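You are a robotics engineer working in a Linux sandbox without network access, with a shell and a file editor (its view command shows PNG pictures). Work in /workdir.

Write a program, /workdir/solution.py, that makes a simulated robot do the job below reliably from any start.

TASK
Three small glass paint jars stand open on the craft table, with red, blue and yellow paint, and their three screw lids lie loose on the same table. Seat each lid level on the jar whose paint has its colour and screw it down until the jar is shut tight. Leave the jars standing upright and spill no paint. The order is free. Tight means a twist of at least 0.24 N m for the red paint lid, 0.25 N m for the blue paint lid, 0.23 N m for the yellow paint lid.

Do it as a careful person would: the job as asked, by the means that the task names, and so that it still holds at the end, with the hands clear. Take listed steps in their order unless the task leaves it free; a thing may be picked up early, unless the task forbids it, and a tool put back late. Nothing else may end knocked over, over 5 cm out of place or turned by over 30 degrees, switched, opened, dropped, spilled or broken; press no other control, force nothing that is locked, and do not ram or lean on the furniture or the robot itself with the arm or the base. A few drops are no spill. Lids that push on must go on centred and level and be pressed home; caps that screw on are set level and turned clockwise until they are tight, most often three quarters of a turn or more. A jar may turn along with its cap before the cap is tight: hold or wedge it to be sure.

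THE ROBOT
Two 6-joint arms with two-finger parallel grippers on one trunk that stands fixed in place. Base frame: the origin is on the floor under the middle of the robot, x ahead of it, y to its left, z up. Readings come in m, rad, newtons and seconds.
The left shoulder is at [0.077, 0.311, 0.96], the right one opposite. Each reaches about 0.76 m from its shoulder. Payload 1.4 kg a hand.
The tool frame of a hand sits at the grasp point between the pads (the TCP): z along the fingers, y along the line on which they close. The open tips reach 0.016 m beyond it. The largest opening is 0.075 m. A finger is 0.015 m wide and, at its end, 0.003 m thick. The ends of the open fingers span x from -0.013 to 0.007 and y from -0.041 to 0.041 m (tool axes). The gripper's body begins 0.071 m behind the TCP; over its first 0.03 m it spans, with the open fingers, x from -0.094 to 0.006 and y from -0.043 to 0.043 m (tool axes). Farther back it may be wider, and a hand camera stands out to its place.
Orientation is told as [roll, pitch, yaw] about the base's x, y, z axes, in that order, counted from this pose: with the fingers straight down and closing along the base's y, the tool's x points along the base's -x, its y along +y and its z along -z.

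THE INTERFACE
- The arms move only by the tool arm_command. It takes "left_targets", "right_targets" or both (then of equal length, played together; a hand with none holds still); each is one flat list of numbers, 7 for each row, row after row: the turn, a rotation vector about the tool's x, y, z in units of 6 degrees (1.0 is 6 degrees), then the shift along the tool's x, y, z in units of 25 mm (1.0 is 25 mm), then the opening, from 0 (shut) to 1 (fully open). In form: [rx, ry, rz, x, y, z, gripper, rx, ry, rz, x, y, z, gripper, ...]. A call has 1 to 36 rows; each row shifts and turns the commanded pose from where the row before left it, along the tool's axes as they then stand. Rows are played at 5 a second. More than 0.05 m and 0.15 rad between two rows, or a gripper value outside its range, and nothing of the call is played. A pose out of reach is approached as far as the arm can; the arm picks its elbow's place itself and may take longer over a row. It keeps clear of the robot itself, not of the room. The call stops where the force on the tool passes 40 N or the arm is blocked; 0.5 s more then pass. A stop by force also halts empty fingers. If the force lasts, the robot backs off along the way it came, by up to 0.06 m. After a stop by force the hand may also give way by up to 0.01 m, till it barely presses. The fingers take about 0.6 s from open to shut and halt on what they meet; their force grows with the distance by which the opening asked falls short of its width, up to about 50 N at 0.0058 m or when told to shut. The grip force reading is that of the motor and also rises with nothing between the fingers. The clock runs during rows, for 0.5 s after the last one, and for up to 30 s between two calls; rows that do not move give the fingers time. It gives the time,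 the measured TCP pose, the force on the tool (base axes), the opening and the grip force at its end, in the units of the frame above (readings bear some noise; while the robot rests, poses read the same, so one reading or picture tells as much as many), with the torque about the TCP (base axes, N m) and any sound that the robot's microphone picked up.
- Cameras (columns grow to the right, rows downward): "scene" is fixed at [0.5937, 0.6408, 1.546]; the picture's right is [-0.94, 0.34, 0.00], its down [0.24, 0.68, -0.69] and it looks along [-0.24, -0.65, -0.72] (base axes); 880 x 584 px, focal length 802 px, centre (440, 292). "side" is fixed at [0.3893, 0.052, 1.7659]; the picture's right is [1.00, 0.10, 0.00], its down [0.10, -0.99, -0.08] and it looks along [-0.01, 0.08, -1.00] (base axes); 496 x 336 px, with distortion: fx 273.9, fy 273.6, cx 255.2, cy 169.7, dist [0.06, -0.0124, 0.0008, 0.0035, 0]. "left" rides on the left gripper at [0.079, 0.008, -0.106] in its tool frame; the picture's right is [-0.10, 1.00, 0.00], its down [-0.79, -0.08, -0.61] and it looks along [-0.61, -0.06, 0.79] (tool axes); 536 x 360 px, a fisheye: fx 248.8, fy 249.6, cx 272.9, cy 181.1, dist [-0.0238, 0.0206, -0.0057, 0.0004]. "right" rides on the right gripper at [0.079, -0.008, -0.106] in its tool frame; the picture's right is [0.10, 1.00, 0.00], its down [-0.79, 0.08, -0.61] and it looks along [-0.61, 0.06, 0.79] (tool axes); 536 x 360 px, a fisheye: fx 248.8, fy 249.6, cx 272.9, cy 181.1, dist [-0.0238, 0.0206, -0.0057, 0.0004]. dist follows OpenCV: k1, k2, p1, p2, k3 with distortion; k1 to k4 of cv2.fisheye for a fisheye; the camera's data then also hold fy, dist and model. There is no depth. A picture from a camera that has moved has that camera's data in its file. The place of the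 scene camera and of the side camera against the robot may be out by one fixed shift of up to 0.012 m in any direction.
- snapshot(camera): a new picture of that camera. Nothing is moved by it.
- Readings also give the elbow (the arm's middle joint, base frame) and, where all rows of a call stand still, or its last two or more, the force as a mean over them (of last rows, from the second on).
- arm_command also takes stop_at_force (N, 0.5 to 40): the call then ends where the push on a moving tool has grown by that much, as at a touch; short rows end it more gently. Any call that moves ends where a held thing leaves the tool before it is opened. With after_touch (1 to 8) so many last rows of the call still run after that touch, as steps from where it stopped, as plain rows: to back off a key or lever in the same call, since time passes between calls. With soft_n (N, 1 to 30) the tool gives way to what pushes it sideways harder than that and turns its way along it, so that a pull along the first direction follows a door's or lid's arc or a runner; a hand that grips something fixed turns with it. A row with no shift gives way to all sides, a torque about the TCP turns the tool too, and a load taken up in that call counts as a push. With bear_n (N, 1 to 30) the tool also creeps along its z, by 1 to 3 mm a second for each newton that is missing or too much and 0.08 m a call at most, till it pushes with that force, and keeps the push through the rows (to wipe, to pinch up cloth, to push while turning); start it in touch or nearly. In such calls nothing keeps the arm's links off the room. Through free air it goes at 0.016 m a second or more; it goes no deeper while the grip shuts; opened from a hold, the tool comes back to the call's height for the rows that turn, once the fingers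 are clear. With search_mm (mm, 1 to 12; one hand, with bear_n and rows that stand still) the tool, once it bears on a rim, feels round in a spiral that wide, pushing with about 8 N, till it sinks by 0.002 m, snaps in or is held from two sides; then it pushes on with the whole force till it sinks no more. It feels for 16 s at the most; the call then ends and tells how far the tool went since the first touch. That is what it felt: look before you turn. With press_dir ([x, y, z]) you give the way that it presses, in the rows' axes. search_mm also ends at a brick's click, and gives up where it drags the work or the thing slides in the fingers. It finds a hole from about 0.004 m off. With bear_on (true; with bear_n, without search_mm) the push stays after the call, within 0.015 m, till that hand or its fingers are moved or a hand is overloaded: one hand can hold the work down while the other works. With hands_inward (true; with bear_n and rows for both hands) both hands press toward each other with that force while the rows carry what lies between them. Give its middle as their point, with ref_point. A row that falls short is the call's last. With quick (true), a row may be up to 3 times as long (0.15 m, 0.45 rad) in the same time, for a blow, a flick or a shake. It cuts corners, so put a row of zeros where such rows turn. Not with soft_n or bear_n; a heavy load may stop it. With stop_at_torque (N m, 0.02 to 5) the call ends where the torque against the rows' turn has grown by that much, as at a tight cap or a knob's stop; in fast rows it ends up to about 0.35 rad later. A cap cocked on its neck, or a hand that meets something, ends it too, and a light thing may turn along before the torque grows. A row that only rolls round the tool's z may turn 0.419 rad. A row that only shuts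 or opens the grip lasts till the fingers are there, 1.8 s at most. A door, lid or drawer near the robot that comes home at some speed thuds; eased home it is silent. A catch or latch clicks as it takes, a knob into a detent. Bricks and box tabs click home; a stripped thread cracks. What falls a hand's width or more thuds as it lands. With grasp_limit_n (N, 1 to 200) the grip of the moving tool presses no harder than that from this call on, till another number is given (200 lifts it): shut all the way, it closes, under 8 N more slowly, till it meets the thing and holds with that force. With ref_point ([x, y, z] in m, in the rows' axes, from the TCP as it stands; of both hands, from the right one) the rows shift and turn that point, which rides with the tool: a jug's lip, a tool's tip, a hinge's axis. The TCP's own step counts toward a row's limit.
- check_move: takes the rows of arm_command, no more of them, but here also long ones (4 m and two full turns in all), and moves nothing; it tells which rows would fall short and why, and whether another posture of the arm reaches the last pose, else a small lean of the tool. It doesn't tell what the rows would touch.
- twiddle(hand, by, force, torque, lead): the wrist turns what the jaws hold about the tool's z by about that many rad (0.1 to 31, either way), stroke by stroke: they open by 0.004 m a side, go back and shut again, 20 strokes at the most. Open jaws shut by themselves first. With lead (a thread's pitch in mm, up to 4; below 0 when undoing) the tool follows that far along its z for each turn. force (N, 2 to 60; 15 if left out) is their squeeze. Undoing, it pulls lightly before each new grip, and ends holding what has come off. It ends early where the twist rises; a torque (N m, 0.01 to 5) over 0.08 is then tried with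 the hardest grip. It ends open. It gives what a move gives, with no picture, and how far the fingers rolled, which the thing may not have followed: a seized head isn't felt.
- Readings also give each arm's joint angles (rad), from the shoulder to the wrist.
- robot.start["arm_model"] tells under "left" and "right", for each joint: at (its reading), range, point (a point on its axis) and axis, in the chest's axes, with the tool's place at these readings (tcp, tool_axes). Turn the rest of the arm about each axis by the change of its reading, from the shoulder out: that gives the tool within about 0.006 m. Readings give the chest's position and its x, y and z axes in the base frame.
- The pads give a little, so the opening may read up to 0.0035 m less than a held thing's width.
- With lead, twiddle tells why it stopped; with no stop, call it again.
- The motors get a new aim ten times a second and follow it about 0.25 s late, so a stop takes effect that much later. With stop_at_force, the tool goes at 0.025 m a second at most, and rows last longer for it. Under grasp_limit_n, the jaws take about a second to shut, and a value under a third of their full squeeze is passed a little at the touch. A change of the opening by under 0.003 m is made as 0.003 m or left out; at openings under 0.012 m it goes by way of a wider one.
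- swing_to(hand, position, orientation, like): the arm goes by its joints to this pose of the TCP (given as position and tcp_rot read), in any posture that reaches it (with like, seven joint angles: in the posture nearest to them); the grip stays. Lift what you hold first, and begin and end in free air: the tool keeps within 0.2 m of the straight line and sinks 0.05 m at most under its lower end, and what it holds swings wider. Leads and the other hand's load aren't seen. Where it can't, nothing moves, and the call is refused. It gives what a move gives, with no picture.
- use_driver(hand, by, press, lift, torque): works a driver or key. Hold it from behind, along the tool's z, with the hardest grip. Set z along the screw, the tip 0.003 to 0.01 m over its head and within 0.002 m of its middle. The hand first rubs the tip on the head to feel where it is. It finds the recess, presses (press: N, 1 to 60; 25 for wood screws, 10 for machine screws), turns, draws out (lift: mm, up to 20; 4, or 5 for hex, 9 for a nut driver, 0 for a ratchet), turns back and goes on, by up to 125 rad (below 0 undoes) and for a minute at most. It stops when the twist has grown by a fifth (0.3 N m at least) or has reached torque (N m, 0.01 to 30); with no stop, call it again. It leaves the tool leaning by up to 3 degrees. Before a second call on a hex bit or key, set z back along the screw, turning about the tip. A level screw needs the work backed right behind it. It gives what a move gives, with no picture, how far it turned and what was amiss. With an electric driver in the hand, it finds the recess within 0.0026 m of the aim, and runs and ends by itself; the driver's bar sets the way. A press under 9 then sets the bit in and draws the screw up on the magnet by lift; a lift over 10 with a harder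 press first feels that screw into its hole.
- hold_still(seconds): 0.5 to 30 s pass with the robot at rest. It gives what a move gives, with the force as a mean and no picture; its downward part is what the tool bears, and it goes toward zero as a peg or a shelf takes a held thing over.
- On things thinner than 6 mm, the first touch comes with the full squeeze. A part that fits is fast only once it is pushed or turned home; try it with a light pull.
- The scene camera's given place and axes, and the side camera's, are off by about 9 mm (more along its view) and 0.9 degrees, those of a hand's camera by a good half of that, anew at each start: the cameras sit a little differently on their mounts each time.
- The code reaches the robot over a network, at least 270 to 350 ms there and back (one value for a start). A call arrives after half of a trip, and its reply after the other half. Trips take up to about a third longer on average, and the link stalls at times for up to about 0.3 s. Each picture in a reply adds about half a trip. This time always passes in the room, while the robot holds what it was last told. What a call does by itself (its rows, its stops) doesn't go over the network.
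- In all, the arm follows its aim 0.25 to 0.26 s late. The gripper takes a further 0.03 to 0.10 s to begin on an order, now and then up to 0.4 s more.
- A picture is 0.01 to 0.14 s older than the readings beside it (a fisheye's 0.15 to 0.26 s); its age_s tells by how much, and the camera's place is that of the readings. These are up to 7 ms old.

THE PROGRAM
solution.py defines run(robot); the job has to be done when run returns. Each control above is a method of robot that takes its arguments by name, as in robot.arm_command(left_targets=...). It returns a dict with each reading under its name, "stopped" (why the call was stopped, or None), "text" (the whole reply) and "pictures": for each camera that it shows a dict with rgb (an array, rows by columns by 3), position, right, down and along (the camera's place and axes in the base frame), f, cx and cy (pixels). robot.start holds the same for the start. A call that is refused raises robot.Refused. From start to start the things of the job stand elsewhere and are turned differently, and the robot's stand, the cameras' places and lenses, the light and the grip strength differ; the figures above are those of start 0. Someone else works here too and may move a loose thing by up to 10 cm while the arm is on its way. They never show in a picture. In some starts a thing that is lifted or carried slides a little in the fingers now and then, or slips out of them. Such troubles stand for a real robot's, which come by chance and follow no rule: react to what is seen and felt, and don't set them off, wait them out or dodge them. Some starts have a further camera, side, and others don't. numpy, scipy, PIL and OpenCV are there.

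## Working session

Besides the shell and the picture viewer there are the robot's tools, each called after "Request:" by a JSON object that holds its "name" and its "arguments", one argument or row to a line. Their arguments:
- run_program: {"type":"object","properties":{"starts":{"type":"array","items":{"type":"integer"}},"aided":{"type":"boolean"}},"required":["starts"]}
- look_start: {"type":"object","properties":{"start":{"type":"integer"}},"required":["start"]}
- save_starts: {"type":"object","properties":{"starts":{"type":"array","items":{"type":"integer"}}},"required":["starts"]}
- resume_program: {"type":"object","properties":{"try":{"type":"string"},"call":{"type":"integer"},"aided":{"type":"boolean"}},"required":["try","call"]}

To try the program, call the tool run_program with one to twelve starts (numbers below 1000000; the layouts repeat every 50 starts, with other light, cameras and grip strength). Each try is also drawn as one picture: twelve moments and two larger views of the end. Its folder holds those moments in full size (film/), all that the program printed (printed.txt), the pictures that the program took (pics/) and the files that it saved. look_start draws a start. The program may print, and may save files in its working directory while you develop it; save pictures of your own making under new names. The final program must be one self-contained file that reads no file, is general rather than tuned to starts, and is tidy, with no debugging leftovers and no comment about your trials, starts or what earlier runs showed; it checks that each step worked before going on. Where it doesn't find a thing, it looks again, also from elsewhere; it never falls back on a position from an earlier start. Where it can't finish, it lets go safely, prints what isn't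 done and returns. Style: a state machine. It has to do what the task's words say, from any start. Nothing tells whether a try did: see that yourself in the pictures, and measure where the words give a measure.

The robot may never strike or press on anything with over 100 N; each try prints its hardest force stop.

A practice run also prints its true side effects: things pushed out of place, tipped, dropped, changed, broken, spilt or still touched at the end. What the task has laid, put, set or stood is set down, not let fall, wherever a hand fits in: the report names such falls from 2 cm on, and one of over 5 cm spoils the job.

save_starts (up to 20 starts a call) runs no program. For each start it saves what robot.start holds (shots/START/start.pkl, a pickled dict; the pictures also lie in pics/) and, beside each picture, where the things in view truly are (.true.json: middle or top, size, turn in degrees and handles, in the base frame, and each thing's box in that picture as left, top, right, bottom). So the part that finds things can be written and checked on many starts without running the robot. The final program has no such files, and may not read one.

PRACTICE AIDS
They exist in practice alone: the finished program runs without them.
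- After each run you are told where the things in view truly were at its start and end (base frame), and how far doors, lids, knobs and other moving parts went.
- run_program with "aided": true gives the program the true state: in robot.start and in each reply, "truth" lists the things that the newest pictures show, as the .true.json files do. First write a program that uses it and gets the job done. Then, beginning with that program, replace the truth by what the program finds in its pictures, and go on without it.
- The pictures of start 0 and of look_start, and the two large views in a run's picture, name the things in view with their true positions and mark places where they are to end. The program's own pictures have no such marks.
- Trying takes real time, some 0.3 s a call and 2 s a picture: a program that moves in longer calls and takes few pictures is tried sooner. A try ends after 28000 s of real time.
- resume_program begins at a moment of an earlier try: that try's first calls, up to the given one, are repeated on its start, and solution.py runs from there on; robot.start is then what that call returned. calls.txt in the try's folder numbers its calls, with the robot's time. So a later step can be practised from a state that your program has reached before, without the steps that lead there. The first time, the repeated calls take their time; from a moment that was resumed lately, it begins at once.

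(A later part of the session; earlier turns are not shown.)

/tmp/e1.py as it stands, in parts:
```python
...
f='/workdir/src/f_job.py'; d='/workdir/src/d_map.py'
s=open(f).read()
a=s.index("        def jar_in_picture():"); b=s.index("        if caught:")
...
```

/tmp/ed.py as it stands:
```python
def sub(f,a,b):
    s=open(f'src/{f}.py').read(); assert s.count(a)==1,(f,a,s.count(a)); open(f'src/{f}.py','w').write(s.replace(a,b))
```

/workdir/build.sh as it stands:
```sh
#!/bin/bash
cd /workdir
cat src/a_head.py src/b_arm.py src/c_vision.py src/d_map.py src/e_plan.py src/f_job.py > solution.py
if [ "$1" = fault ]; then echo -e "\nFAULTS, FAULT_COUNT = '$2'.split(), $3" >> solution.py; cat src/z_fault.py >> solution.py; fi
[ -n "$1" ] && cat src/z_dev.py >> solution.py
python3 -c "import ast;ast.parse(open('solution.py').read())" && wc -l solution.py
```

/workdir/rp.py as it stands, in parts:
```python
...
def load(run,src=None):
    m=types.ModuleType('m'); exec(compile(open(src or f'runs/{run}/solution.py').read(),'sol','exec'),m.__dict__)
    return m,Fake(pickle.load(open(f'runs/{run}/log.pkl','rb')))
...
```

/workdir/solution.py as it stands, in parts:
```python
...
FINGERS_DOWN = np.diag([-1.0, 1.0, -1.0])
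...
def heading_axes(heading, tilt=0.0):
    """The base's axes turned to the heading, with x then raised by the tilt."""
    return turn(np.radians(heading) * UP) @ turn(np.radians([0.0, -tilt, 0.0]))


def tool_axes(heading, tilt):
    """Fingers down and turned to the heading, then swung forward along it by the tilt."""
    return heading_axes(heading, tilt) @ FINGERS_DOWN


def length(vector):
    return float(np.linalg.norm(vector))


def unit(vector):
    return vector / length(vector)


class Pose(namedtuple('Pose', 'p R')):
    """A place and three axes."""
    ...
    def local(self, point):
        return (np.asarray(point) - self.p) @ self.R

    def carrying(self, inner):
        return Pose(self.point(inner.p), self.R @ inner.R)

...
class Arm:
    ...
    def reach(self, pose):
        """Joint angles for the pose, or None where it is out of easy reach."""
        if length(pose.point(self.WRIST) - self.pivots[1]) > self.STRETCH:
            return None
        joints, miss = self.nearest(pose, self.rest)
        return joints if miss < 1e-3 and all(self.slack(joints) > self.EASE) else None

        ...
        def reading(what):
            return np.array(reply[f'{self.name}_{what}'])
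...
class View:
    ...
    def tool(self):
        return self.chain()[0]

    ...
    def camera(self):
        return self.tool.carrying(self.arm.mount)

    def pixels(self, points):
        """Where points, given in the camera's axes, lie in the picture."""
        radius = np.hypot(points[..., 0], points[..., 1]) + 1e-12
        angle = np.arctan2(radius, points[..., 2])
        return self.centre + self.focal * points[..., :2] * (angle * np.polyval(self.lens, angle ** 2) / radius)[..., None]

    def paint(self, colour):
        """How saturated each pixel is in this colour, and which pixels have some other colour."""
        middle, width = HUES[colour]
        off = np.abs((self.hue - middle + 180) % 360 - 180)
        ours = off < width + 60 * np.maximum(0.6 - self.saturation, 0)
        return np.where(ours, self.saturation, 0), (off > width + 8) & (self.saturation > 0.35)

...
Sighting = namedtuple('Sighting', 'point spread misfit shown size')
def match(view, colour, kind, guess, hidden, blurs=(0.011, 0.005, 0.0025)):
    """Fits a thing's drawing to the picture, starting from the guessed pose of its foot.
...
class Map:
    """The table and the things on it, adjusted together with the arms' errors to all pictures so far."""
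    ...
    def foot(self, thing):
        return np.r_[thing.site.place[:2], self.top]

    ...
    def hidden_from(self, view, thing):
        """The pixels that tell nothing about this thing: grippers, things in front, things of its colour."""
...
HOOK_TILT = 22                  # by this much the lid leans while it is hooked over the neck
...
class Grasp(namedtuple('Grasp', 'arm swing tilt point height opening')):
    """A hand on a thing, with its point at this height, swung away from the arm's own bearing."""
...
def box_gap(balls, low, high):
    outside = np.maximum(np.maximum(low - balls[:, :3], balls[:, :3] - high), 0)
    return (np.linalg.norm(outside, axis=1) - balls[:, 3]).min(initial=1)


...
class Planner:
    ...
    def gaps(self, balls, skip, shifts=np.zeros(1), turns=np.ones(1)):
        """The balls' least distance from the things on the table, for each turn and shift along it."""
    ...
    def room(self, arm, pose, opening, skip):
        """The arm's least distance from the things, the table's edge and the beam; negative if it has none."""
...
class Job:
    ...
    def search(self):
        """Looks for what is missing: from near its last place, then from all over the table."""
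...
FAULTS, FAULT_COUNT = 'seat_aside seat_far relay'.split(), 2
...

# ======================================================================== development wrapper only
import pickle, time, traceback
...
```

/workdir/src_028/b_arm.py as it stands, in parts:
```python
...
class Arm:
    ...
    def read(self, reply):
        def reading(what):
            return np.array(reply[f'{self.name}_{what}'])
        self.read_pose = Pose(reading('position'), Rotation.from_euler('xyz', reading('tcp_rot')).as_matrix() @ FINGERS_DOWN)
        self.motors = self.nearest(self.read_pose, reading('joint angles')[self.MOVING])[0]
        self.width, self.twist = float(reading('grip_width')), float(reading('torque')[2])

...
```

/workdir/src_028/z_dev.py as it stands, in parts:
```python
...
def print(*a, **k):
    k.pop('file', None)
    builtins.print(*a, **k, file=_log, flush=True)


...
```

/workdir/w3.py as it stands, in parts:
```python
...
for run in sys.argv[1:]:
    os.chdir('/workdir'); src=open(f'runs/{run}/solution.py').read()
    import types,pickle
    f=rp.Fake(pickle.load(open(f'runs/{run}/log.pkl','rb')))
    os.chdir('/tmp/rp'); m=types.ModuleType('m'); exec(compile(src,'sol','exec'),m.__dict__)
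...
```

```bash
cd /workdir && python3 - <<'E'
s=open('/tmp/e1.py').read()
a=s.index("s=open(f).read()"); b=s.index("sub(f,")
s=s[:a]+s[b:]
s=s.replace("sub(f,","sub('f_job',").replace("sub(d,","sub('d_map',").replace("sub(z,","sub('z_fault',")
exec(s)
E
diff src_028/f_job.py src/f_job.py; diff src_028/d_map.py src/d_map.py | grep "^>"; ./sm.sh 029 | grep -v slide | cut -c1-170; ./build.sh fault "seat_high relay seat_aside" 2
```

```text
179,184c179
<         def jar_in_picture():
<             view = self.picture(arm)
<             return match(view, self.colour, 'capped', view.tool.carrying(under_lid), view.covered())
< 
<         start, under_lid = arm.pose, Pose(self.in_hand.point((MIDDLE['lid'] - LID_SEATED) * UP), self.in_hand.R)
<         before = jar_in_picture()
---
>         start, before = arm.pose, self.picture(arm)
186,187c181,185
<         after = jar_in_picture()
<         caught = before and after and after.misfit < before.misfit + 0.03 and length(after.point - before.point) < 0.003
---
>         after, lid = self.picture(arm), before.tool.point(self.in_hand.p)
>         jar = before.outline(before.camera, lid + (MIDDLE['lid'] - LID_SEATED) * UP, 0.032, 0.05)
>         jar &= ~before.outline(before.camera, lid, 0.024, LID_HEIGHT) & ~before.covered()
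>         first, second = (view.paint(self.colour)[0][jar] for view in (before, after))
>         caught = np.abs(first - second).sum() < 0.07 * (first + second).sum()
191a190,203
>     def check_cap(self, arm):
>         """Makes sure that the jar does not look more like an open one than like a capped one."""
>         view, foot, doubts = self.picture(arm), Pose(self.map.foot(self.jar), np.eye(3)), {}
>         for kind in ('jar', 'capped'):
>             sighting = match(view, self.colour, kind, foot, self.map.hidden_from(view, self.jar))
>             doubts[kind] = self.map.doubt(view, kind, sighting) if sighting else np.inf
>         if doubts['jar'] < min(doubts['capped'], 1):
>             self.lose_lid()
> 
>     def lose_lid(self):
>         self.jar.kind, self.lid.on_table, self.lid.missing = 'jar', True, True
>         self.jar.expect_at(self.map.foot(self.jar))
>         raise Trouble(f'{self.lid} is not on its jar')
> 
208,209c220
<             self.jar.kind, self.lid.on_table, self.lid.missing = 'jar', True, True
<             self.jar.expect_at(foot)
---
>             self.lose_lid()
380a392
>         self.check_cap(arm)
>     def doubt(self, view, kind, sighting):
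>         """How ill the sighting agrees with the looks of this kind of thing, and with its size if it is on the table."""
>             size = length(self.on_plane(camera, sighting.point, MIDDLE[kind]) - camera.p) / length(sighting.point)
>         return np.hypot(sighting.misfit / (0.16 if kind == 'lid' else 0.22), (size - 1) / 0.12)
>         return sighting if sighting and sighting.shown > 0.5 and self.doubt(view, thing.kind, sighting) < 1.3 else None
>                 if sighting and sighting.shown > 0.65 and self.doubt(view, thing.kind, sighting) < 1.1:
>                     found.append(Find(view, sighting, place, self.doubt(view, thing.kind, sighting)))
029_start20 | y shift 35 tilt 0 lid [ 0.  0. 30.] | b shift 2 tilt 0 lid [ 0.  0. 30.] | r shift 11 tilt 0 lid [ 0.  0. 30.]
029_start27 | y shift 2 tilt 0 lid [ 0.  0. 30.] | b shift 2 tilt 0 lid [ 0.  0. 30.] | r shift 11 tilt 0 lid [ 0.  0. 30.]
029_start3 | y shift 6 tilt 0 lid [ 0.  0. 30.] | b shift 10 tilt 0 lid [ 0.  0. 30.] | r shift 3 tilt 0 lid [ 0.  0. 30.]
029_start33 | y shift 0 tilt 0 lid [ 0.  0. 30.] | b shift 4 tilt 0 lid [ 0.  0. 30.] | r shift 2 tilt 0 lid [ 0.  0. 30.]
029_start4 | y shift 1 tilt 0 lid [ 0.  0. 30.] | b shift 6 tilt 0 lid [ 0.  0. 30.] | r shift 1 tilt 0 lid [ 0.  0. 30.]
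029_start6 | y shift 5 tilt 0 lid [ 0.  0. 30.] | b shift 11 tilt 0 lid [ 0.  0. 30.] | r shift 15 tilt 0 lid [ 0.  0. 30.]
== 029_start20
  tilt blue paint jar max (220, 10) n2 first #220
  tilt red paint jar max (396, 7) n1 first #396
== 029_start27
== 029_start3
  tilt red paint jar max (359, 9) n1 first #359
== 029_start33
  tilt blue paint jar max (252, 12) n2 first #251
  tilt red paint jar max (398, 9) n3 first #398
== 029_start4
  #57-57 JUMP paper wing [ 70. -10.   0.] to [ 740. -585.  761.]
  #57-58 JUMP paper wing [-70.  10.   0.] to [ 670. -575.  761.]
  tilt yellow paint jar max (66, 9) n2 first #65
== 029_start6
  #74-74 JUMP paper foot [75. -9.  0.] to [ 691. -620.  761.]
  #74-74 JUMP paper wing [ 70. -10.   0.] to [ 740. -535.  761.]
  #74-75 JUMP paper foot [-75.   9.   0.] to [ 616. -611.  761.]
  #74-75 JUMP paper wing [-70.  10.   0.] to [ 670. -525.  761.]
  #75-75 JUMP paper foot [75. -9.  0.] to [ 691. -620.  761.]
  #75-75 JUMP paper wing [ 70. -10.   0.] to [ 740. -535.  761.]
  #75-76 JUMP paper foot [-75.   9.   0.] to [ 616. -611.  761.]
  #75-76 JUMP paper wing [-70.  10.   0.] to [ 670. -525.  761.]
  #76-76 JUMP paper foot [75. -9.  0.] to [ 691. -620.  761.]
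  #76-76 JUMP paper wing [ 70. -10.   0.] to [ 740. -535.  761.]
  #76-77 JUMP paper foot [-75.   9.   0.] to [ 616. -611.  761.]
  #76-77 JUMP paper wing [-70.  10.   0.] to [ 670. -525.  761.]
  #77-77 JUMP paper foot [75. -9.  0.] to [ 691. -620.  761.]
  #77-77 JUMP paper wing [ 70. -10.   0.] to [ 740. -535.  761.]
  #77-78 JUMP paper foot [-75.   9.   0.] to [ 616. -611.  761.]
  #77-78 JUMP paper wing [-70.  10.   0.] to [ 670. -525.  761.]
  #78-78 JUMP paper foot [75. -9.  0.] to [ 691. -620.  761.]
  #78-78 JUMP paper wing [ 70. -10.   0.] to [ 740. -535.  761.]
  #78-79 JUMP paper foot [-75.   9.   0.] to [ 616. -611.  761.]
  #78-79 JUMP paper wing [-70.  10.   0.] to [ 670. -525.  761.]
  #79-79 JUMP paper foot [75. -9.  0.] to [ 691. -620.  761.]
  #79-79 JUMP paper wing [ 70. -10.   0.] to [ 740. -535.  761.]
  #79-80 JUMP paper foot [-75.   9.   0.] to [ 616. -611.  761.]
  #79-80 JUMP paper wing [-70.  10.   0.] to [ 670. -525.  761.]
029_start20
1:FAULTS {'yellow': ['seat_aside', 'seat_far'], 'blue': ['seat_aside', 'seat_far'], 'red': ['relay', 'seat_aside']}
12:FAULT seat_aside yellow
14:seat_lid: the yellow lid does not go over the neck
21:FAULT seat_far yellow
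23:seat_lid: the yellow lid does not go over the neck
53:FAULT seat_aside blue
55:seat_lid: the blue lid does not go over the neck
62:FAULT seat_far blue
64:seat_lid: the blue lid does not go over the neck
98:FAULT seat_aside red
100:seat_lid: the red lid does not go over the neck
029_start27
1:FAULTS {'yellow': ['seat_far', 'relay'], 'blue': ['seat_far', 'seat_aside'], 'red': ['seat_far', 'relay']}
12:FAULT seat_far yellow
14:seat_lid: the yellow lid does not go over the neck
48:FAULT seat_aside blue
78:FAULT seat_far red
80:seat_lid: the red lid does not go over the neck
029_start3
1:FAULTS {'yellow': ['seat_far', 'relay'], 'blue': ['relay', 'seat_far'], 'red': ['seat_aside', 'seat_far']}
12:FAULT seat_far yellow
14:seat_lid: the yellow lid does not go over the neck
48:FAULT seat_far blue
50:seat_lid: the blue lid does not go over the neck
84:FAULT seat_aside red
029_start33
1:FAULTS {'yellow': ['seat_far', 'seat_aside'], 'blue': ['relay', 'seat_aside'], 'red': ['seat_far', 'seat_aside']}
12:FAULT seat_aside yellow
14:seat_lid: the yellow lid does not go over the neck
21:FAULT seat_far yellow
23:seat_lid: the yellow lid does not go over the neck
58:FAULT seat_aside blue
60:seat_lid: the blue lid does not go over the neck
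94:FAULT seat_aside red
96:seat_lid: the red lid does not go over the neck
103:FAULT seat_far red
105:seat_lid: the red lid does not go over the neck
029_start4
1:FAULTS {'yellow': ['relay', 'seat_far'], 'blue': ['relay', 'seat_aside'], 'red': ['seat_far', 'relay']}
12:FAULT seat_far yellow
40:FAULT seat_aside blue
42:seat_lid: the blue lid does not go over the neck
76:FAULT seat_far red
78:seat_lid: the red lid does not go over the neck
82:fetch_lid: the red lid is no longer where it was
029_start6
1:FAULTS {'yellow': ['seat_aside', 'relay'], 'blue': ['seat_far', 'seat_aside'], 'red': ['seat_aside', 'seat_far']}
12:FAULT seat_aside yellow
14:seat_lid: the yellow lid does not go over the neck
48:FAULT seat_aside blue
50:seat_lid: the blue lid does not go over the neck
57:FAULT seat_far blue
59:seat_lid: the blue lid does not go over the neck
93:FAULT seat_aside red
95:seat_lid: the red lid does not go over the neck
102:FAULT seat_far red
104:seat_lid: the red lid does not go over the neck
129:move_jar: the red jar is no longer where it was
1686 solution.py
```

Request:
{"name": "run_program", "arguments": {
  "starts": [1,8,21,36],
  "aided": true
}}

```text
start 1: the program ran to its end; ended at 870 s after 475 calls; force stops 0; side effects: none; picture: runs/030_start1/film.png
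truly, at the start (base frame, m): red paint jar middle [0.494, 0.091, 0.794], turned -89.0 degrees; blue paint jar middle [0.469, -0.138, 0.794], turned -14.0 degrees; yellow paint jar middle [0.383, -0.226, 0.794], turned -4.0 degrees; yellow paint lid middle [0.46, -0.26, 0.767], turned -90.0 degrees; blue paint lid middle [0.41, -0.03, 0.767], turned -90.0 degrees; red paint lid middle [0.42, 0.12, 0.767], turned -90.0 degrees; small paper ring middle [0.691, -0.117, 0.781], its own corners [[0.697, -0.145, 0.762], [0.684, -0.143, 0.76], [0.689, -0.089, 0.76], [0.702, -0.09, 0.762]], 34% lying open
truly, at the end (base frame, m): red paint jar middle [0.495, 0.093, 0.794], turned -101.0 degrees; blue paint jar middle [0.47, -0.141, 0.794], turned -17.0 degrees; yellow paint jar middle [0.384, -0.228, 0.794], turned -2.0 degrees; yellow paint lid middle [0.384, -0.228, 0.824], turned 48.0 degrees; blue paint lid middle [0.47, -0.141, 0.824], turned -47.0 degrees; paper beak middle [0.585, -0.515, 0.761], its own corners [[0.574, -0.501, 0.761], [0.581, -0.532, 0.761], [0.596, -0.529, 0.761], [0.589, -0.498, 0.761]], 100% lying open; red paint lid middle [0.495, 0.093, 0.824], turned 4.0 degrees
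truly, parts that move: stapler top turns from -9 (shut) to -140 (open) degrees: -8.9 at the start, -8.9 to -8.9 on the way, -8.9 at the end; staple magazine turns from -7 (shut) to 2 (open) degrees: -6.6 at the start, -6.6 to -6.6 on the way, -6.6 at the end
tight 3 troubles {'yellow': 1, 'blue': 1}

start 8: the program ran to its end; ended at 1049 s after 629 calls; force stops 0; side effects: none; picture: runs/030_start8/film.png
truly, at the start (base frame, m): red paint jar middle [0.571, 0.107, 0.794], turned 84.0 degrees; blue paint jar middle [0.542, 0.028, 0.794], turned 17.0 degrees; yellow paint jar middle [0.403, -0.191, 0.794], turned -23.0 degrees; red paint lid middle [0.47, 0.17, 0.767], turned -90.0 degrees; blue paint lid middle [0.46, 0.02, 0.767], turned -90.0 degrees; yellow paint lid middle [0.51, -0.21, 0.767], turned -90.0 degrees
truly, at the end (base frame, m): red paint jar middle [0.576, 0.103, 0.794], turned 82.0 degrees; blue paint jar middle [0.409, 0.116, 0.794], turned 37.0 degrees; yellow paint jar middle [0.402, -0.194, 0.794], turned -23.0 degrees; yellow paint lid middle [0.402, -0.194, 0.824], turned 3.0 degrees; blue paint lid middle [0.486, 0.111, 0.767], turned -54.0 degrees
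truly, parts that move: pupil of eye two turns from 0 (shut) to 360 (open) degrees: 0 at the start, 0 to 0 on the way, 0 at the end; pupil of eye one turns from 0 (shut) to 360 (open) degrees: -0.2 at the start, -0.2 to -0.2 on the way, -0.2 at the end
tight 2 troubles {'yellow': 1, 'blue': 10}

start 21: the program ran to its end; ended at 849 s after 472 calls; force stops 0; side effects: none; picture: runs/030_start21/film.png
truly, at the start (base frame, m): red paint jar middle [0.542, 0.167, 0.794], turned 45.0 degrees; blue paint jar middle [0.573, -0.077, 0.794], turned 95.0 degrees; yellow paint jar middle [0.381, 0.055, 0.794], turned 172.0 degrees; blue paint lid middle [0.46, 0.02, 0.767], turned -90.0 degrees; yellow paint lid middle [0.51, -0.21, 0.767], turned -90.0 degrees; red paint lid middle [0.47, 0.17, 0.767], turned -90.0 degrees
truly, at the end (base frame, m): red paint jar middle [0.535, 0.166, 0.794], turned 45.0 degrees; blue paint jar middle [0.57, -0.073, 0.794], turned 96.0 degrees; yellow paint jar middle [0.381, 0.046, 0.794], turned 168.0 degrees; red paint lid middle [0.535, 0.166, 0.824], turned 32.0 degrees; yellow paint lid middle [0.381, 0.046, 0.824], turned 35.0 degrees
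truly, parts that move: stapler top turns from -9 (shut) to -140 (open) degrees: -8.9 at the start, -8.9 to -8.9 on the way, -8.9 at the end
tight 3 troubles {'red': 1}

start 36: the program ran to its end; ended at 874 s after 477 calls; force stops 0; side effects: none; picture: runs/030_start36/film.png
truly, at the start (base frame, m): red paint jar middle [0.479, 0.042, 0.794], turned 177.0 degrees; blue paint jar middle [0.555, -0.081, 0.794], turned -39.0 degrees; yellow paint jar middle [0.435, -0.133, 0.794], turned -164.0 degrees; blue paint lid middle [0.46, -0.03, 0.767], turned -90.0 degrees; yellow paint lid middle [0.51, -0.26, 0.767], turned -90.0 degrees; red paint lid middle [0.47, 0.12, 0.767], turned -90.0 degrees
truly, at the end (base frame, m): red paint jar middle [0.479, 0.045, 0.794], turned 177.0 degrees; blue paint jar middle [0.555, -0.084, 0.794], turned -44.0 degrees; yellow paint jar middle [0.435, -0.135, 0.794], turned -171.0 degrees; yellow paint lid middle [0.435, -0.135, 0.824], turned -69.0 degrees
truly, parts that move: stapler top turns from -9 (shut) to -140 (open) degrees: -8.9 at the start, -8.9 to -8.9 on the way, -8.9 at the end; staple magazine turns from -7 (shut) to 2 (open) degrees: -6.6 at the start, -6.6 to -6.6 on the way, -6.6 at the end
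tight 3 troubles {'yellow': 1}
```

```bash
cd /workdir && for s in 1 21 36; do grep -v "^\[\|^   \|^left\|^right\|^Done" runs/030_start$s/dev.txt | tr '\n' ';'; echo; done; sed -n '/bring_jar blue/,/bring_jar red/p' runs/030_start8/dev.txt | cut -c1-200 | head -60; python3 ev.py 030_start{1,8,21,36} | grep "tilt\|=="
```

```text
FAULTS {'yellow': ['seat_high', 'seat_aside'], 'blue': ['seat_high', 'seat_aside'], 'red': ['relay', 'seat_aside']};FAULT seat_aside yellow;seat_lid: the yellow lid does not go over the neck;FAULT seat_high yellow;FAULT seat_aside blue;seat_lid: the blue lid does not go over the neck;FAULT seat_high blue;FAULT relay red;FAULT seat_aside red;troubles {'yellow': 1, 'blue': 1} cpu 53;
FAULTS {'yellow': ['seat_high', 'seat_aside'], 'blue': ['seat_high', 'relay'], 'red': ['seat_aside', 'relay']};FAULT seat_aside yellow;FAULT relay blue;FAULT seat_high blue;FAULT relay red;FAULT seat_aside red;seat_lid: the red lid does not go over the neck;troubles {'red': 1} cpu 48;
FAULTS {'yellow': ['seat_high', 'seat_aside'], 'blue': ['seat_high', 'relay'], 'red': ['relay', 'seat_high']};FAULT seat_aside yellow;seat_lid: the yellow lid does not go over the neck;FAULT seat_high yellow;FAULT relay blue;FAULT seat_high blue;FAULT relay red;FAULT seat_high red;troubles {'yellow': 1} cpu 46;
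[252s #145] bring_jar blue
[252s #145] move_jar blue
   look#149 r top 757.2 edge 326 | bl  | bj [ 5.5 20.5 -2.3] m0.11 v1.0 s1.00 | Tjar [542.  28. 794.] y17.0 t0 | Tlid [460.  20. 767.] y-90.0 t0
   look#162 r top 756.6 edge 326 | bl [ 5.8 17.4 -2.4] m0.04 v0.8 s1.01 | bj [-1.5 13.9 -2.7] m0.09 v1.0 s1.02 | Tjar [373. 136. 794.] y36.0 t0 | Tlid [460.  20. 767.] y-90.0 t0
[288s #162] fetch_lid blue
FAULT relay blue
   look#166 l top 757.3 edge 325 | bl [ 2.1 19.2 -2.8] m0.05 v1.0 s0.98 | bj  | Tjar [373. 136. 794.] y36.0 t0 | Tlid [460.  20. 767.] y-90.0 t0
   look#169 l top 756.5 edge 325 | bl [ 2.3 20.1 -3.1] m0.05 v1.0 s0.99 | bj  | Tjar [373. 136. 794.] y36.0 t0 | Tlid [460.  20. 767.] y-90.0 t0
   look#179 l top 756.5 edge 325 | bl [ 1.5 20.4 -3.3] m0.05 v1.0 s0.99 | bj  | Tjar [373. 136. 794.] y36.0 t0 | Tlid [444.  66. 767.] y-86.0 t0
[319s #179] fetch_lid blue
   look#182 l top 756.5 edge 323 | bl [-0.9 19.8 -3.5] m0.05 v1.0 s0.98 | bj  | Tjar [373. 136. 794.] y36.0 t0 | Tlid [444.  66. 767.] y-86.0 t0
   look#185 l top 756.2 edge 323 | bl [-0.3 19.4 -3.5] m0.04 v1.0 s1.00 | bj  | Tjar [373. 136. 794.] y36.0 t0 | Tlid [444.  66. 767.] y-86.0 t0
[336s #190] seat_lid blue
   look#194 l top 758.1 edge 323 | bj [-3.5 16.1 -0.4] m0.10 v0.9 s0.96 | Tjar [373. 136. 794.] y36.0 t0 | Tlid [358. 140. 873.] y-70.0 t22
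FAULT seat_high blue
seat_lid: the blue lid is not on its jar
[357s #205] recover blue
[360s #207] search blue
   look#211 l top 758.0 edge 323 | bl [-3.7 20.1 -2. ] m0.10 v1.0 s0.97 | bj  | Tjar [373. 136. 794.] y36.0 t0 | Tlid [458. 128. 767.] y-53.0 t180
[368s #211] fetch_lid blue
   look#214 l top 757.4 edge 323 | bl [-4.1 21.8 -3.3] m0.06 v0.9 s1.00 | bj [-6.3 15.8 -3.4] m0.09 v1.0 s1.01 | Tjar [373. 136. 794.] y36.0 t0 | Tlid [458. 128. 767.] y-53.0 t180
   look#217 l top 756.6 edge 323 | bl [-4.5 21.6 -3.8] m0.09 v0.8 s1.01 | bj [-7.3 14.7 -3.5] m0.08 v1.0 s1.01 | Tjar [373. 136. 794.] y36.0 t0 | Tlid [458. 128. 767.] y-53.0 t180
[392s #225] seat_lid blue
   look#229 l top 758.7 edge 323 | bj [-5.5 15.7 -0.4] m0.17 v1.0 s0.91 | Tjar [373. 136. 794.] y36.0 t0 | Tlid [358. 136. 873.] y34.0 t157
   lifts_jar False
seat_lid: the blue lid does not go over the neck
[416s #240] recover blue
[429s #246] fetch_lid blue
   look#249 l top 758.8 edge 322 | bl [ 0.  14.5 -1.1] m0.05 v1.0 s0.99 | bj [-4.5 16.2 -1.2] m0.10 v1.0 s0.99 | Tjar [380. 133. 794.] y35.0 t0 | Tlid [373.  53. 767.] y-68.0 t180
   look#252 l top 758.9 edge 322 | bl [ 1.4 14.5 -1.1] m0.05 v1.0 s1.01 | bj [-3.3 17.  -0.9] m0.09 v1.0 s1.00 | Tjar [380. 133. 794.] y35.0 t0 | Tlid [373.  53. 767.] y-68.0 t180
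[447s #257] seat_lid blue
   look#261 l top 759.7 edge 322 | bj [-3.4 17.3  0. ] m0.13 v1.0 s0.96 | Tjar [380. 133. 794.] y35.0 t0 | Tlid [367. 135. 876.] y-27.0 t157
   lifts_jar False
seat_lid: the blue lid does not go over the neck
[468s #272] recover blue
[478s #278] bring_jar red
== 030_start1
  tilt blue paint jar max (211, 7) n1 first #211
  tilt blue paint lid max (254, 26) n2 first #254
  tilt red paint jar max (391, 10) n1 first #391
== 030_start8
== 030_start21
  tilt yellow paint jar max (60, 8) n1 first #60
  tilt blue paint lid max (219, 33) n4 first #211
  tilt red paint jar max (356, 8) n1 first #356
== 030_start36
  tilt yellow paint lid max (103, 28) n1 first #103
  tilt blue paint lid max (247, 20) n2 first #247
  tilt red paint lid max (389, 31) n3 first #389
```

```bash
cd /workdir && cat > w4.py <<'E'
import pickle,glob,numpy as np,re,sys
np.set_printoptions(precision=1,suppress=True,linewidth=200)
rows=[]
for f in sorted(sum((glob.glob(f'runs/{p}_*/dev.txt') for p in sys.argv[1:]),[])):
    T=open(f).read(); L=None
    for m in re.finditer(r'#(\d+)\] seat_lid (\w+)\n',T):
        L=L or pickle.load(open(f.replace('dev.txt','log.pkl'),'rb'))
        i,c=int(m.group(1)),m.group(2)
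        try: k=next(j for j in range(i+3,i+22) if L[j][0]=='arm_command' and 'grasp_limit_n' in L[j][1])
        except StopIteration: continue
        o=[]
        for j in range(k-5,k+1):
            tr={t['name']:t for t in L[j][2].get('truth',[])}
            l,jr=tr.get(f'{c} paint lid'),tr.get(f'{c} paint jar')
            if not l or not jr: break
            o.append((np.array(l['centre'])*1e3,l['tilt'],np.array(jr['centre'])*1e3,jr['tilt']))
        if len(o)<6 or o[1][1]<15: continue
        e=[x[0][2]-7.5*np.cos(np.radians(x[1]))-20.5*np.sin(np.radians(x[1]))-828 for x in o]
        rows.append((f.split('/')[1],c,k,e,[np.linalg.norm((x[0]-x[2])[:2]) for x in o],max(x[3] for x in o),o[4][1]))
E_=np.array([r[3] for r in rows]); print(len(rows)); print(np.percentile(E_,[0,2,10,50,90,98,100],axis=0))
print(np.percentile(np.array([r[4] for r in rows]),[0,10,50,90,98,100],axis=0)); print('jar tilt',np.percentile([r[5] for r in rows],[50,90,98,100]))
for r in sorted(rows,key=lambda r:-r[3][1])[:6]: print(r[:3],np.array(r[3]),np.array(r[4]),r[5:])
E
python3 w4.py 020 021 022 023 024 025
```

```text
150
[[ -7.6  -9.3  -8.9 -63.5 -67.5 -68.5]
 [ -6.6  -8.4  -8.3  -8.9  -8.9  -8.5]
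 [ -5.6  -7.3  -6.9  -8.2  -8.9  -8.5]
 [ -3.6  -5.6  -5.9  -6.9  -8.9  -8.5]
 [ -2.6  -4.3  -4.3  -4.9  -8.5  -8.5]
 [ -1.6  -3.6  -3.9  -0.9  -8.5  -8.5]
 [ 35.1  35.1  35.1  -0.5  -8.5  -8.5]]
[[ 7.6  1.   0.   0.   0.   0. ]
 [ 8.9  2.2  0.   0.   0.   0. ]
 [10.9  3.2  1.   1.   0.   0. ]
 [13.   4.1  1.4  1.4  1.   0. ]
 [13.6  5.   2.3  2.2  1.4  0. ]
 [14.6 14.6 14.6 84.  84.  84. ]]
jar tilt [1. 2. 3. 6.]
('021_start30', 'blue', 157) [ 35.1  35.1  35.1 -63.5 -67.5 -68.5] [14.6 14.6 14.6 84.  84.  84. ] (0, 0)
('020_start11', 'yellow', 51) [-2.3 -2.6 -2.3 -0.9 -8.9 -8.5] [13.6  3.2  1.4  1.4  0.   0. ] (1, 1)
('020_start10', 'blue', 158) [-1.9 -2.9 -4.6 -4.9 -8.9 -8.5] [10.4  2.8  1.   2.   0.   0. ] (2, 1)
('020_start12', 'yellow', 53) [-3.6 -3.6 -5.3 -5.9 -8.9 -8.5] [12.6  4.1  1.   1.   0.   0. ] (1, 1)
('020_start12', 'blue', 158) [-2.6 -3.6 -4.3 -4.9 -8.5 -8.5] [12.1  3.2  2.   1.   0.   0. ] (0, 0)
('021_start30', 'blue', 178) [-2.6 -3.6 -4.3 -4.5 -8.5 -8.5] [13.   3.6  1.4  0.   0.   0. ] (2, 0)
```

```bash
cd /workdir && ./build.sh && python3 - <<'E'
import ast,re,collections
s=open('solution.py').read(); t=ast.parse(s)
words=collections.Counter(re.findall(r'[A-Za-z_]\w*',s))
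names=set()
for n in ast.walk(t):
    if isinstance(n,(ast.FunctionDef,ast.ClassDef)): names.add(n.name)
    if isinstance(n,ast.Name) and isinstance(n.ctx,ast.Store): names.add(n.id)
    if isinstance(n,ast.Attribute) and isinstance(n.ctx,ast.Store): names.add(n.attr)
    if isinstance(n,ast.alias): names.add((n.asname or n.name).split('.')[0])
    if isinstance(n,ast.arg): names.add(n.arg)
print('once:',[n for n in names if words[n]==1])
for fn in ast.walk(t):
    if isinstance(fn,ast.FunctionDef):
        st={n.id for n in ast.walk(fn) if isinstance(n,ast.Name) and isinstance(n.ctx,ast.Store)}|{a.arg for a in fn.args.args}
        ld={n.id for n in ast.walk(fn) if isinstance(n,ast.Name) and isinstance(n.ctx,ast.Load)}
        u=st-ld-{'_','self'}
        if u: print(fn.name,u)
L=s.split('\n'); print('max',max(map(len,L)),'over120',sum(len(l)>120 for l in L))
for i,l in enumerate(L,1):
    if len(l)>120: print(i,len(l),l.strip()[:150])
print([l for l in L if re.search(r'open\(|truth|pickle|trial|debug|TODO',l)])
E
```

```text
1488 solution.py
once: ['__str__']
max 138 over120 22
157 121 self.limits[2, 0] = self.rest[2] - np.arccos(unit(upper) @ unit(fore))      # the elbow ends where it is straight
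220 122 return np.r_[0, [np.cross(middles[i:] - pivots[i + 1], weights[i:]).sum(0) @ axes[i + 1] for i in range(3)], 0, 0]
256 125 self.read_pose = Pose(reading('position'), Rotation.from_euler('xyz', reading('tcp_rot')).as_matrix() @ FINGERS_DOWN)
377 123 return self.centre + self.focal * points[..., :2] * (angle * np.polyval(self.lens, angle ** 2) / radius)[..., None]
410 123 thickness = np.interp(z, [-0.044, -0.032, -0.018, -0.006, 0.004, 0.016], [0.02, 0.0151, 0.009, 0.0058, 0.0044, 0.0017])
425 121 away = cv2.distanceTransform(1 - dark, cv2.DIST_L2, 5) - cv2.distanceTransform(dark, cv2.DIST_L2, 5) + dark - 0.5
433 121 return np.concatenate([map_coordinates(away, 2 * px[:, ::-1].T + 0.5, order=1, mode='nearest') - 0.3 * (1 + z[6])
523 121 return Sighting(middle, np.linalg.inv(firmness), misfit, share @ open_ / share.sum(), length(start) / length(middle))
592 129 along = map_coordinates(white, view.pixels(camera.local(points))[..., ::-1].transpose(2, 0, 1), order=1, cval=np.nan)
644 128 blobs = cv2.morphologyEx((view.paint(thing.colour)[0] > 0.33) & ~hidden * np.uint8(1), cv2.MORPH_CLOSE, np.ones((3, 3)))
695 123 return find.doubt + (thing.site is not None and 2 * max(length((find.place - thing.site.place)[:2]) - 0.12, 0))
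750 130 noise[rows, rows] = across @ sighting.spread @ across.T + np.eye(2) * (0.0003 ** 2 + (0.0015 * distance) ** 2)
845 123 return min(self.gaps(balls, skip)[0], table, box_gap(balls, *self.BEAM), box_gap(as_read, *self.BEAM) - self.GUARD)
873 128 grasp = Grasp(arm, swing, tilt, (-0.002, 0, 0.016), 0.0025 + 0.009 * np.sin(np.radians(tilt)), 0.064 - narrowed)
885 133 if all(arm.reach(pose) is not None for pose in poses) and self.room(arm, grasp.pose(foot), grasp.opening, thing) > 0.003:
892 126 if edge < foot[0] + i * self.CELL < edge + Map.WORK_DEPTH and abs(foot[1] + j * self.CELL) < 0.42]
1001 123 poses = [Pose(foot + heading_axes(heading) @ place, tool_axes(heading, grasp.tilt + lean)) for place, lean in (
1002 130 ((0, 0, 0.074), 0), ((-0.01, 0, 0.082), HOOK_TILT), ((-0.022, 0, 0.1), HOOK_TILT), ((-0.01, 0, 0.12), HOOK_TILT))]
1016 124 SURVEY = [(0.02, 0.10, 1.00, 0, 0), (0.09, 0.15, 0.95, -35, 15), (0.10, 0.12, 0.95, 25, -10), (0.14, 0.10, 0.95, 0, 30)]
1017 125 SEARCH = [(0.12, 0.28, 0.98, 0, 10), (0.17, 0.12, 0.98, -20, 10), (0.06, 0.04, 0.98, -30, 0), (0.22, 0.25, 0.95, 30, 10)]
1180 122 sighting = match(view, self.colour, 'lid', view.tool.carrying(self.in_hand), self.map.hidden_from(view, self.lid))
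1306 138 for pose in sorted(self.SEARCH + self.SURVEY[:2], key=lambda pose: np.hypot(pose[0] - near[0], arm.side * pose[1] - near[1])):
[]
```

```bash
cd /workdir && cp -r src src_030 && python3 - <<'E'
import sys; sys.path.insert(0,'/tmp')
from ed import sub
sub('b_arm',"""        self.limits[2, 0] = self.rest[2] - np.arccos(unit(upper) @ unit(fore))      # the elbow ends where it is straight""",
"""        self.limits[2, 0] = self.rest[2] - np.arccos(unit(upper) @ unit(fore))      # the elbow ends where straight""")
sub('b_arm',"""        return np.r_[0, [np.cross(middles[i:] - pivots[i + 1], weights[i:]).sum(0) @ axes[i + 1] for i in range(3)], 0, 0]""",
"""        torques = [np.cross(middles[i:] - pivots[i + 1], weights[i:]).sum(0) @ axes[i + 1] for i in range(3)]
        return np.r_[0, torques, 0, 0]""")
sub('b_arm',"""        self.read_pose = Pose(reading('position'), Rotation.from_euler('xyz', reading('tcp_rot')).as_matrix() @ FINGERS_DOWN)""",
"""
        axes = Rotation.from_euler('xyz', reading('tcp_rot')).as_matrix() @ FINGERS_DOWN
        self.read_pose = Pose(reading('position'), axes)""")
sub('c_vision',"""        return self.centre + self.focal * points[..., :2] * (angle * np.polyval(self.lens, angle ** 2) / radius)[..., None]""",
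"""        scale = angle * np.polyval(self.lens, angle ** 2) / radius
        return self.centre + self.focal * points[..., :2] * scale[..., None]""")
sub('c_vision',"""    thickness = np.interp(z, [-0.044, -0.032, -0.018, -0.006, 0.004, 0.016], [0.02, 0.0151, 0.009, 0.0058, 0.0044, 0.0017])""",
"""    thickness = np.interp(z, [-0.044, -0.032, -0.018, -0.006, 0.004, 0.016],
                          [0.02, 0.0151, 0.009, 0.0058, 0.0044, 0.0017])""")
sub('c_vision',"""        away = cv2.distanceTransform(1 - dark, cv2.DIST_L2, 5) - cv2.distanceTransform(dark, cv2.DIST_L2, 5) + dark - 0.5""",
"""        outside, inside = (cv2.distanceTransform(mask, cv2.DIST_L2, 5) for mask in (1 - dark, dark))
        away = outside - inside + dark - 0.5""")
sub('c_vision',"""        return np.concatenate([map_coordinates(away, 2 * px[:, ::-1].T + 0.5, order=1, mode='nearest') - 0.3 * (1 + z[6])
                               for away, px in spots] + [0.7 * z] * 2)""",
"""        offs = [map_coordinates(away, 2 * px[:, ::-1].T + 0.5, order=1, mode='nearest') for away, px in spots]
        return np.concatenate([off - 0.3 * (1 + z[6]) for off in offs] + [0.7 * z] * 2)""")
sub('c_vision',"""    open_ = map_coordinates(usable.astype(np.float32), view.pixels(probes)[:, ::-1].T, order=0)
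    return Sighting(middle, np.linalg.inv(firmness), misfit, share @ open_ / share.sum(), length(start) / length(middle))""",
"""    shown = share @ map_coordinates(usable.astype(np.float32), view.pixels(probes)[:, ::-1].T, order=0) / share.sum()
    return Sighting(middle, np.linalg.inv(firmness), misfit, shown, length(start) / length(middle))""")
sub('d_map',"""            along = map_coordinates(white, view.pixels(camera.local(points))[..., ::-1].transpose(2, 0, 1), order=1, cval=np.nan)""",
"""            pixels = view.pixels(camera.local(points))[..., ::-1].transpose(2, 0, 1)
            along = map_coordinates(white, pixels, order=1, cval=np.nan)""")
sub('d_map',"""        blobs = cv2.morphologyEx((view.paint(thing.colour)[0] > 0.33) & ~hidden * np.uint8(1), cv2.MORPH_CLOSE, np.ones((3, 3)))""",
"""        painted = (view.paint(thing.colour)[0] > 0.33) & ~hidden
        blobs = cv2.morphologyEx(painted.astype(np.uint8), cv2.MORPH_CLOSE, np.ones((3, 3)))""")
sub('d_map',"""            return find.doubt + (thing.site is not None and 2 * max(length((find.place - thing.site.place)[:2]) - 0.12, 0))""",
"""            moved = length((find.place - thing.site.place)[:2]) if thing.site else 0
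            return find.doubt + 2 * max(moved - 0.12, 0)""")
sub('d_map',"""                    noise[rows, rows] = across @ sighting.spread @ across.T + np.eye(2) * (0.0003 ** 2 + (0.0015 * distance) ** 2)""",
"""                    blur = 0.0003 ** 2 + (0.0015 * distance) ** 2
                    noise[rows, rows] = across @ sighting.spread @ across.T + np.eye(2) * blur""")
sub('e_plan',"""        return min(self.gaps(balls, skip)[0], table, box_gap(balls, *self.BEAM), box_gap(as_read, *self.BEAM) - self.GUARD)""",
"""        beam = min(box_gap(balls, *self.BEAM), box_gap(as_read, *self.BEAM) - self.GUARD)
        return min(self.gaps(balls, skip)[0], table, beam)""")
sub('e_plan',"""                grasp = Grasp(arm, swing, tilt, (-0.002, 0, 0.016), 0.0025 + 0.009 * np.sin(np.radians(tilt)), 0.064 - narrowed)""",
"""                height = 0.0025 + 0.009 * np.sin(np.radians(tilt))
                grasp = Grasp(arm, swing, tilt, (-0.002, 0, 0.016), height, 0.064 - narrowed)""")
sub('e_plan',"""            if all(arm.reach(pose) is not None for pose in poses) and self.room(arm, grasp.pose(foot), grasp.opening, thing) > 0.003:""",
"""            reached = all(arm.reach(pose) is not None for pose in poses)
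            if reached and self.room(arm, grasp.pose(foot), grasp.opening, thing) > 0.003:""")
sub('e_plan',"""                            if edge < foot[0] + i * self.CELL < edge + Map.WORK_DEPTH and abs(foot[1] + j * self.CELL) < 0.42]""",
"""                            if edge < foot[0] + i * self.CELL < edge + Map.WORK_DEPTH
                            and abs(foot[1] + j * self.CELL) < 0.42]""")
sub('e_plan',"""        arm, foot = grasp.arm, self.map.foot(jar)
        for swing in sorted(""","""        arm, foot = grasp.arm, self.map.foot(jar)
        waypoints = [((0, 0, 0.074), 0), ((-0.01, 0, 0.082), HOOK_TILT),
                     ((-0.022, 0, 0.1), HOOK_TILT), ((-0.01, 0, 0.12), HOOK_TILT)]
        for swing in sorted(""")
sub('e_plan',"""            poses = [Pose(foot + heading_axes(heading) @ place, tool_axes(heading, grasp.tilt + lean)) for place, lean in (
                ((0, 0, 0.074), 0), ((-0.01, 0, 0.082), HOOK_TILT), ((-0.022, 0, 0.1), HOOK_TILT), ((-0.01, 0, 0.12), HOOK_TILT))]""",
"""            poses = [Pose(foot + heading_axes(heading) @ place, tool_axes(heading, grasp.tilt + lean))
                     for place, lean in waypoints]""")
sub('f_job',"""    SURVEY = [(0.02, 0.10, 1.00, 0, 0), (0.09, 0.15, 0.95, -35, 15), (0.10, 0.12, 0.95, 25, -10), (0.14, 0.10, 0.95, 0, 30)]
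    SEARCH = [(0.12, 0.28, 0.98, 0, 10), (0.17, 0.12, 0.98, -20, 10), (0.06, 0.04, 0.98, -30, 0), (0.22, 0.25, 0.95, 30, 10)]""",
"""    SURVEY = [(0.02, 0.10, 1.00, 0, 0), (0.09, 0.15, 0.95, -35, 15),
              (0.10, 0.12, 0.95, 25, -10), (0.14, 0.10, 0.95, 0, 30)]
    SEARCH = [(0.12, 0.28, 0.98, 0, 10), (0.17, 0.12, 0.98, -20, 10),
              (0.06, 0.04, 0.98, -30, 0), (0.22, 0.25, 0.95, 30, 10)]""")
sub('f_job',"""        sighting = match(view, self.colour, 'lid', view.tool.carrying(self.in_hand), self.map.hidden_from(view, self.lid))""",
"""        hidden = self.map.hidden_from(view, self.lid)
        sighting = match(view, self.colour, 'lid', view.tool.carrying(self.in_hand), hidden)""")
sub('f_job',"""            for pose in sorted(self.SEARCH + self.SURVEY[:2], key=lambda pose: np.hypot(pose[0] - near[0], arm.side * pose[1] - near[1])):""",
"""            poses = self.SEARCH + self.SURVEY[:2]
            for pose in sorted(poses, key=lambda pose: np.hypot(pose[0] - near[0], arm.side * pose[1] - near[1])):""")
E
./build.sh && awk 'length>120' solution.py; cat > w5.py <<'E'
import sys,os,types,pickle,numpy as np,rp
run=sys.argv[1]; L=pickle.load(open(f'runs/{run}/log.pkl','rb'))
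old=open(f'runs/{run}/solution.py').read()
src=open('solution.py').read()+old[old.index('\nFAULTS, FAULT_COUNT'):old.index('# ======================================================================== development wrapper')]
class F(rp.Fake):
    worst=0
    def __getattr__(s,name):
        def call(**kw):
            s.i+=1
            assert s.L[s.i][0]==name,(s.i,name)
            for k,v in kw.items():
                if k.endswith('targets'): F.worst=max(F.worst,np.abs(np.array(v)-s.L[s.i][1][k]).max())
            return s.L[s.i][2]
        return call
m=types.ModuleType('m'); exec(compile(src,'sol','exec'),m.__dict__); f=F(L); m.run(f); print(run,f.i,len(L)-1,F.worst)
E
(python3 w5.py 030_start8 | tail -4 & python3 w5.py 030_start21 | tail -4; wait)
```

```text
1508 solution.py
Done: the yellow jar is shut tight.
Done: the blue jar is shut tight.
Done: the red jar is shut tight.
030_start21 472 472 0
Done: the yellow jar is shut tight.
Not done: the blue jar is not shut tight.
Done: the red jar is shut tight.
030_start8 629 629 0
```

```bash
cd /workdir && python3 - <<'E'
import sys; sys.path.insert(0,'/tmp')
from ed import sub
sub('f_job',"""        self.homes, self.turners, self.tight = {}, {}, set()
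""","""        self.homes, self.turners = {}, {}
        self.tight = {}             # for each colour that is shut, the twist read at its last stroke
""")
sub('f_job',"self.tight.add(self.colour)","self.tight[self.colour] = twists[-1]")
sub('f_job',"print(f'Done: {jar} is shut tight.')","print(f'Done: {jar} is shut tight, with a twist of {self.tight[colour]:.2f} N m.')")
E
./build.sh && python3 w5.py 030_start21 | tail -4 && grep -c "Spy\|FAULT" solution.py; tail -22 solution.py; md5sum solution.py
```

```text
1509 solution.py
Done: the yellow jar is shut tight, with a twist of 0.69 N m.
Done: the blue jar is shut tight, with a twist of 0.55 N m.
Done: the red jar is shut tight, with a twist of 0.50 N m.
030_start21 472 472 0
0
            self.let_go(arm, min(arm.width + 0.018, FULL_OPENING) if arm.opening == 0 else 0)
            if self.plan.partner(arm).pose.p[2] < self.map.top + 0.05:
                self.visit(arm, *self.PARK)
        return self.choose

    def finish(self):
        for arm in self.arms:
            self.visit(arm, *self.PARK)
        return self.report

    def report(self):
        for colour, jar in self.map.jars.items():
            if colour not in self.tight:
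                print(f'Not done: {jar} is not shut tight.')
            elif not self.is_done(colour):
                print(f'Not done: {jar} is shut tight, but was not seen back in its place.')
            else:
                print(f'Done: {jar} is shut tight, with a twist of {self.tight[colour]:.2f} N m.')


def run(robot):
    Job(robot).run()
0a608e619bb0e6895a53f2f0133b10bc  solution.py
```

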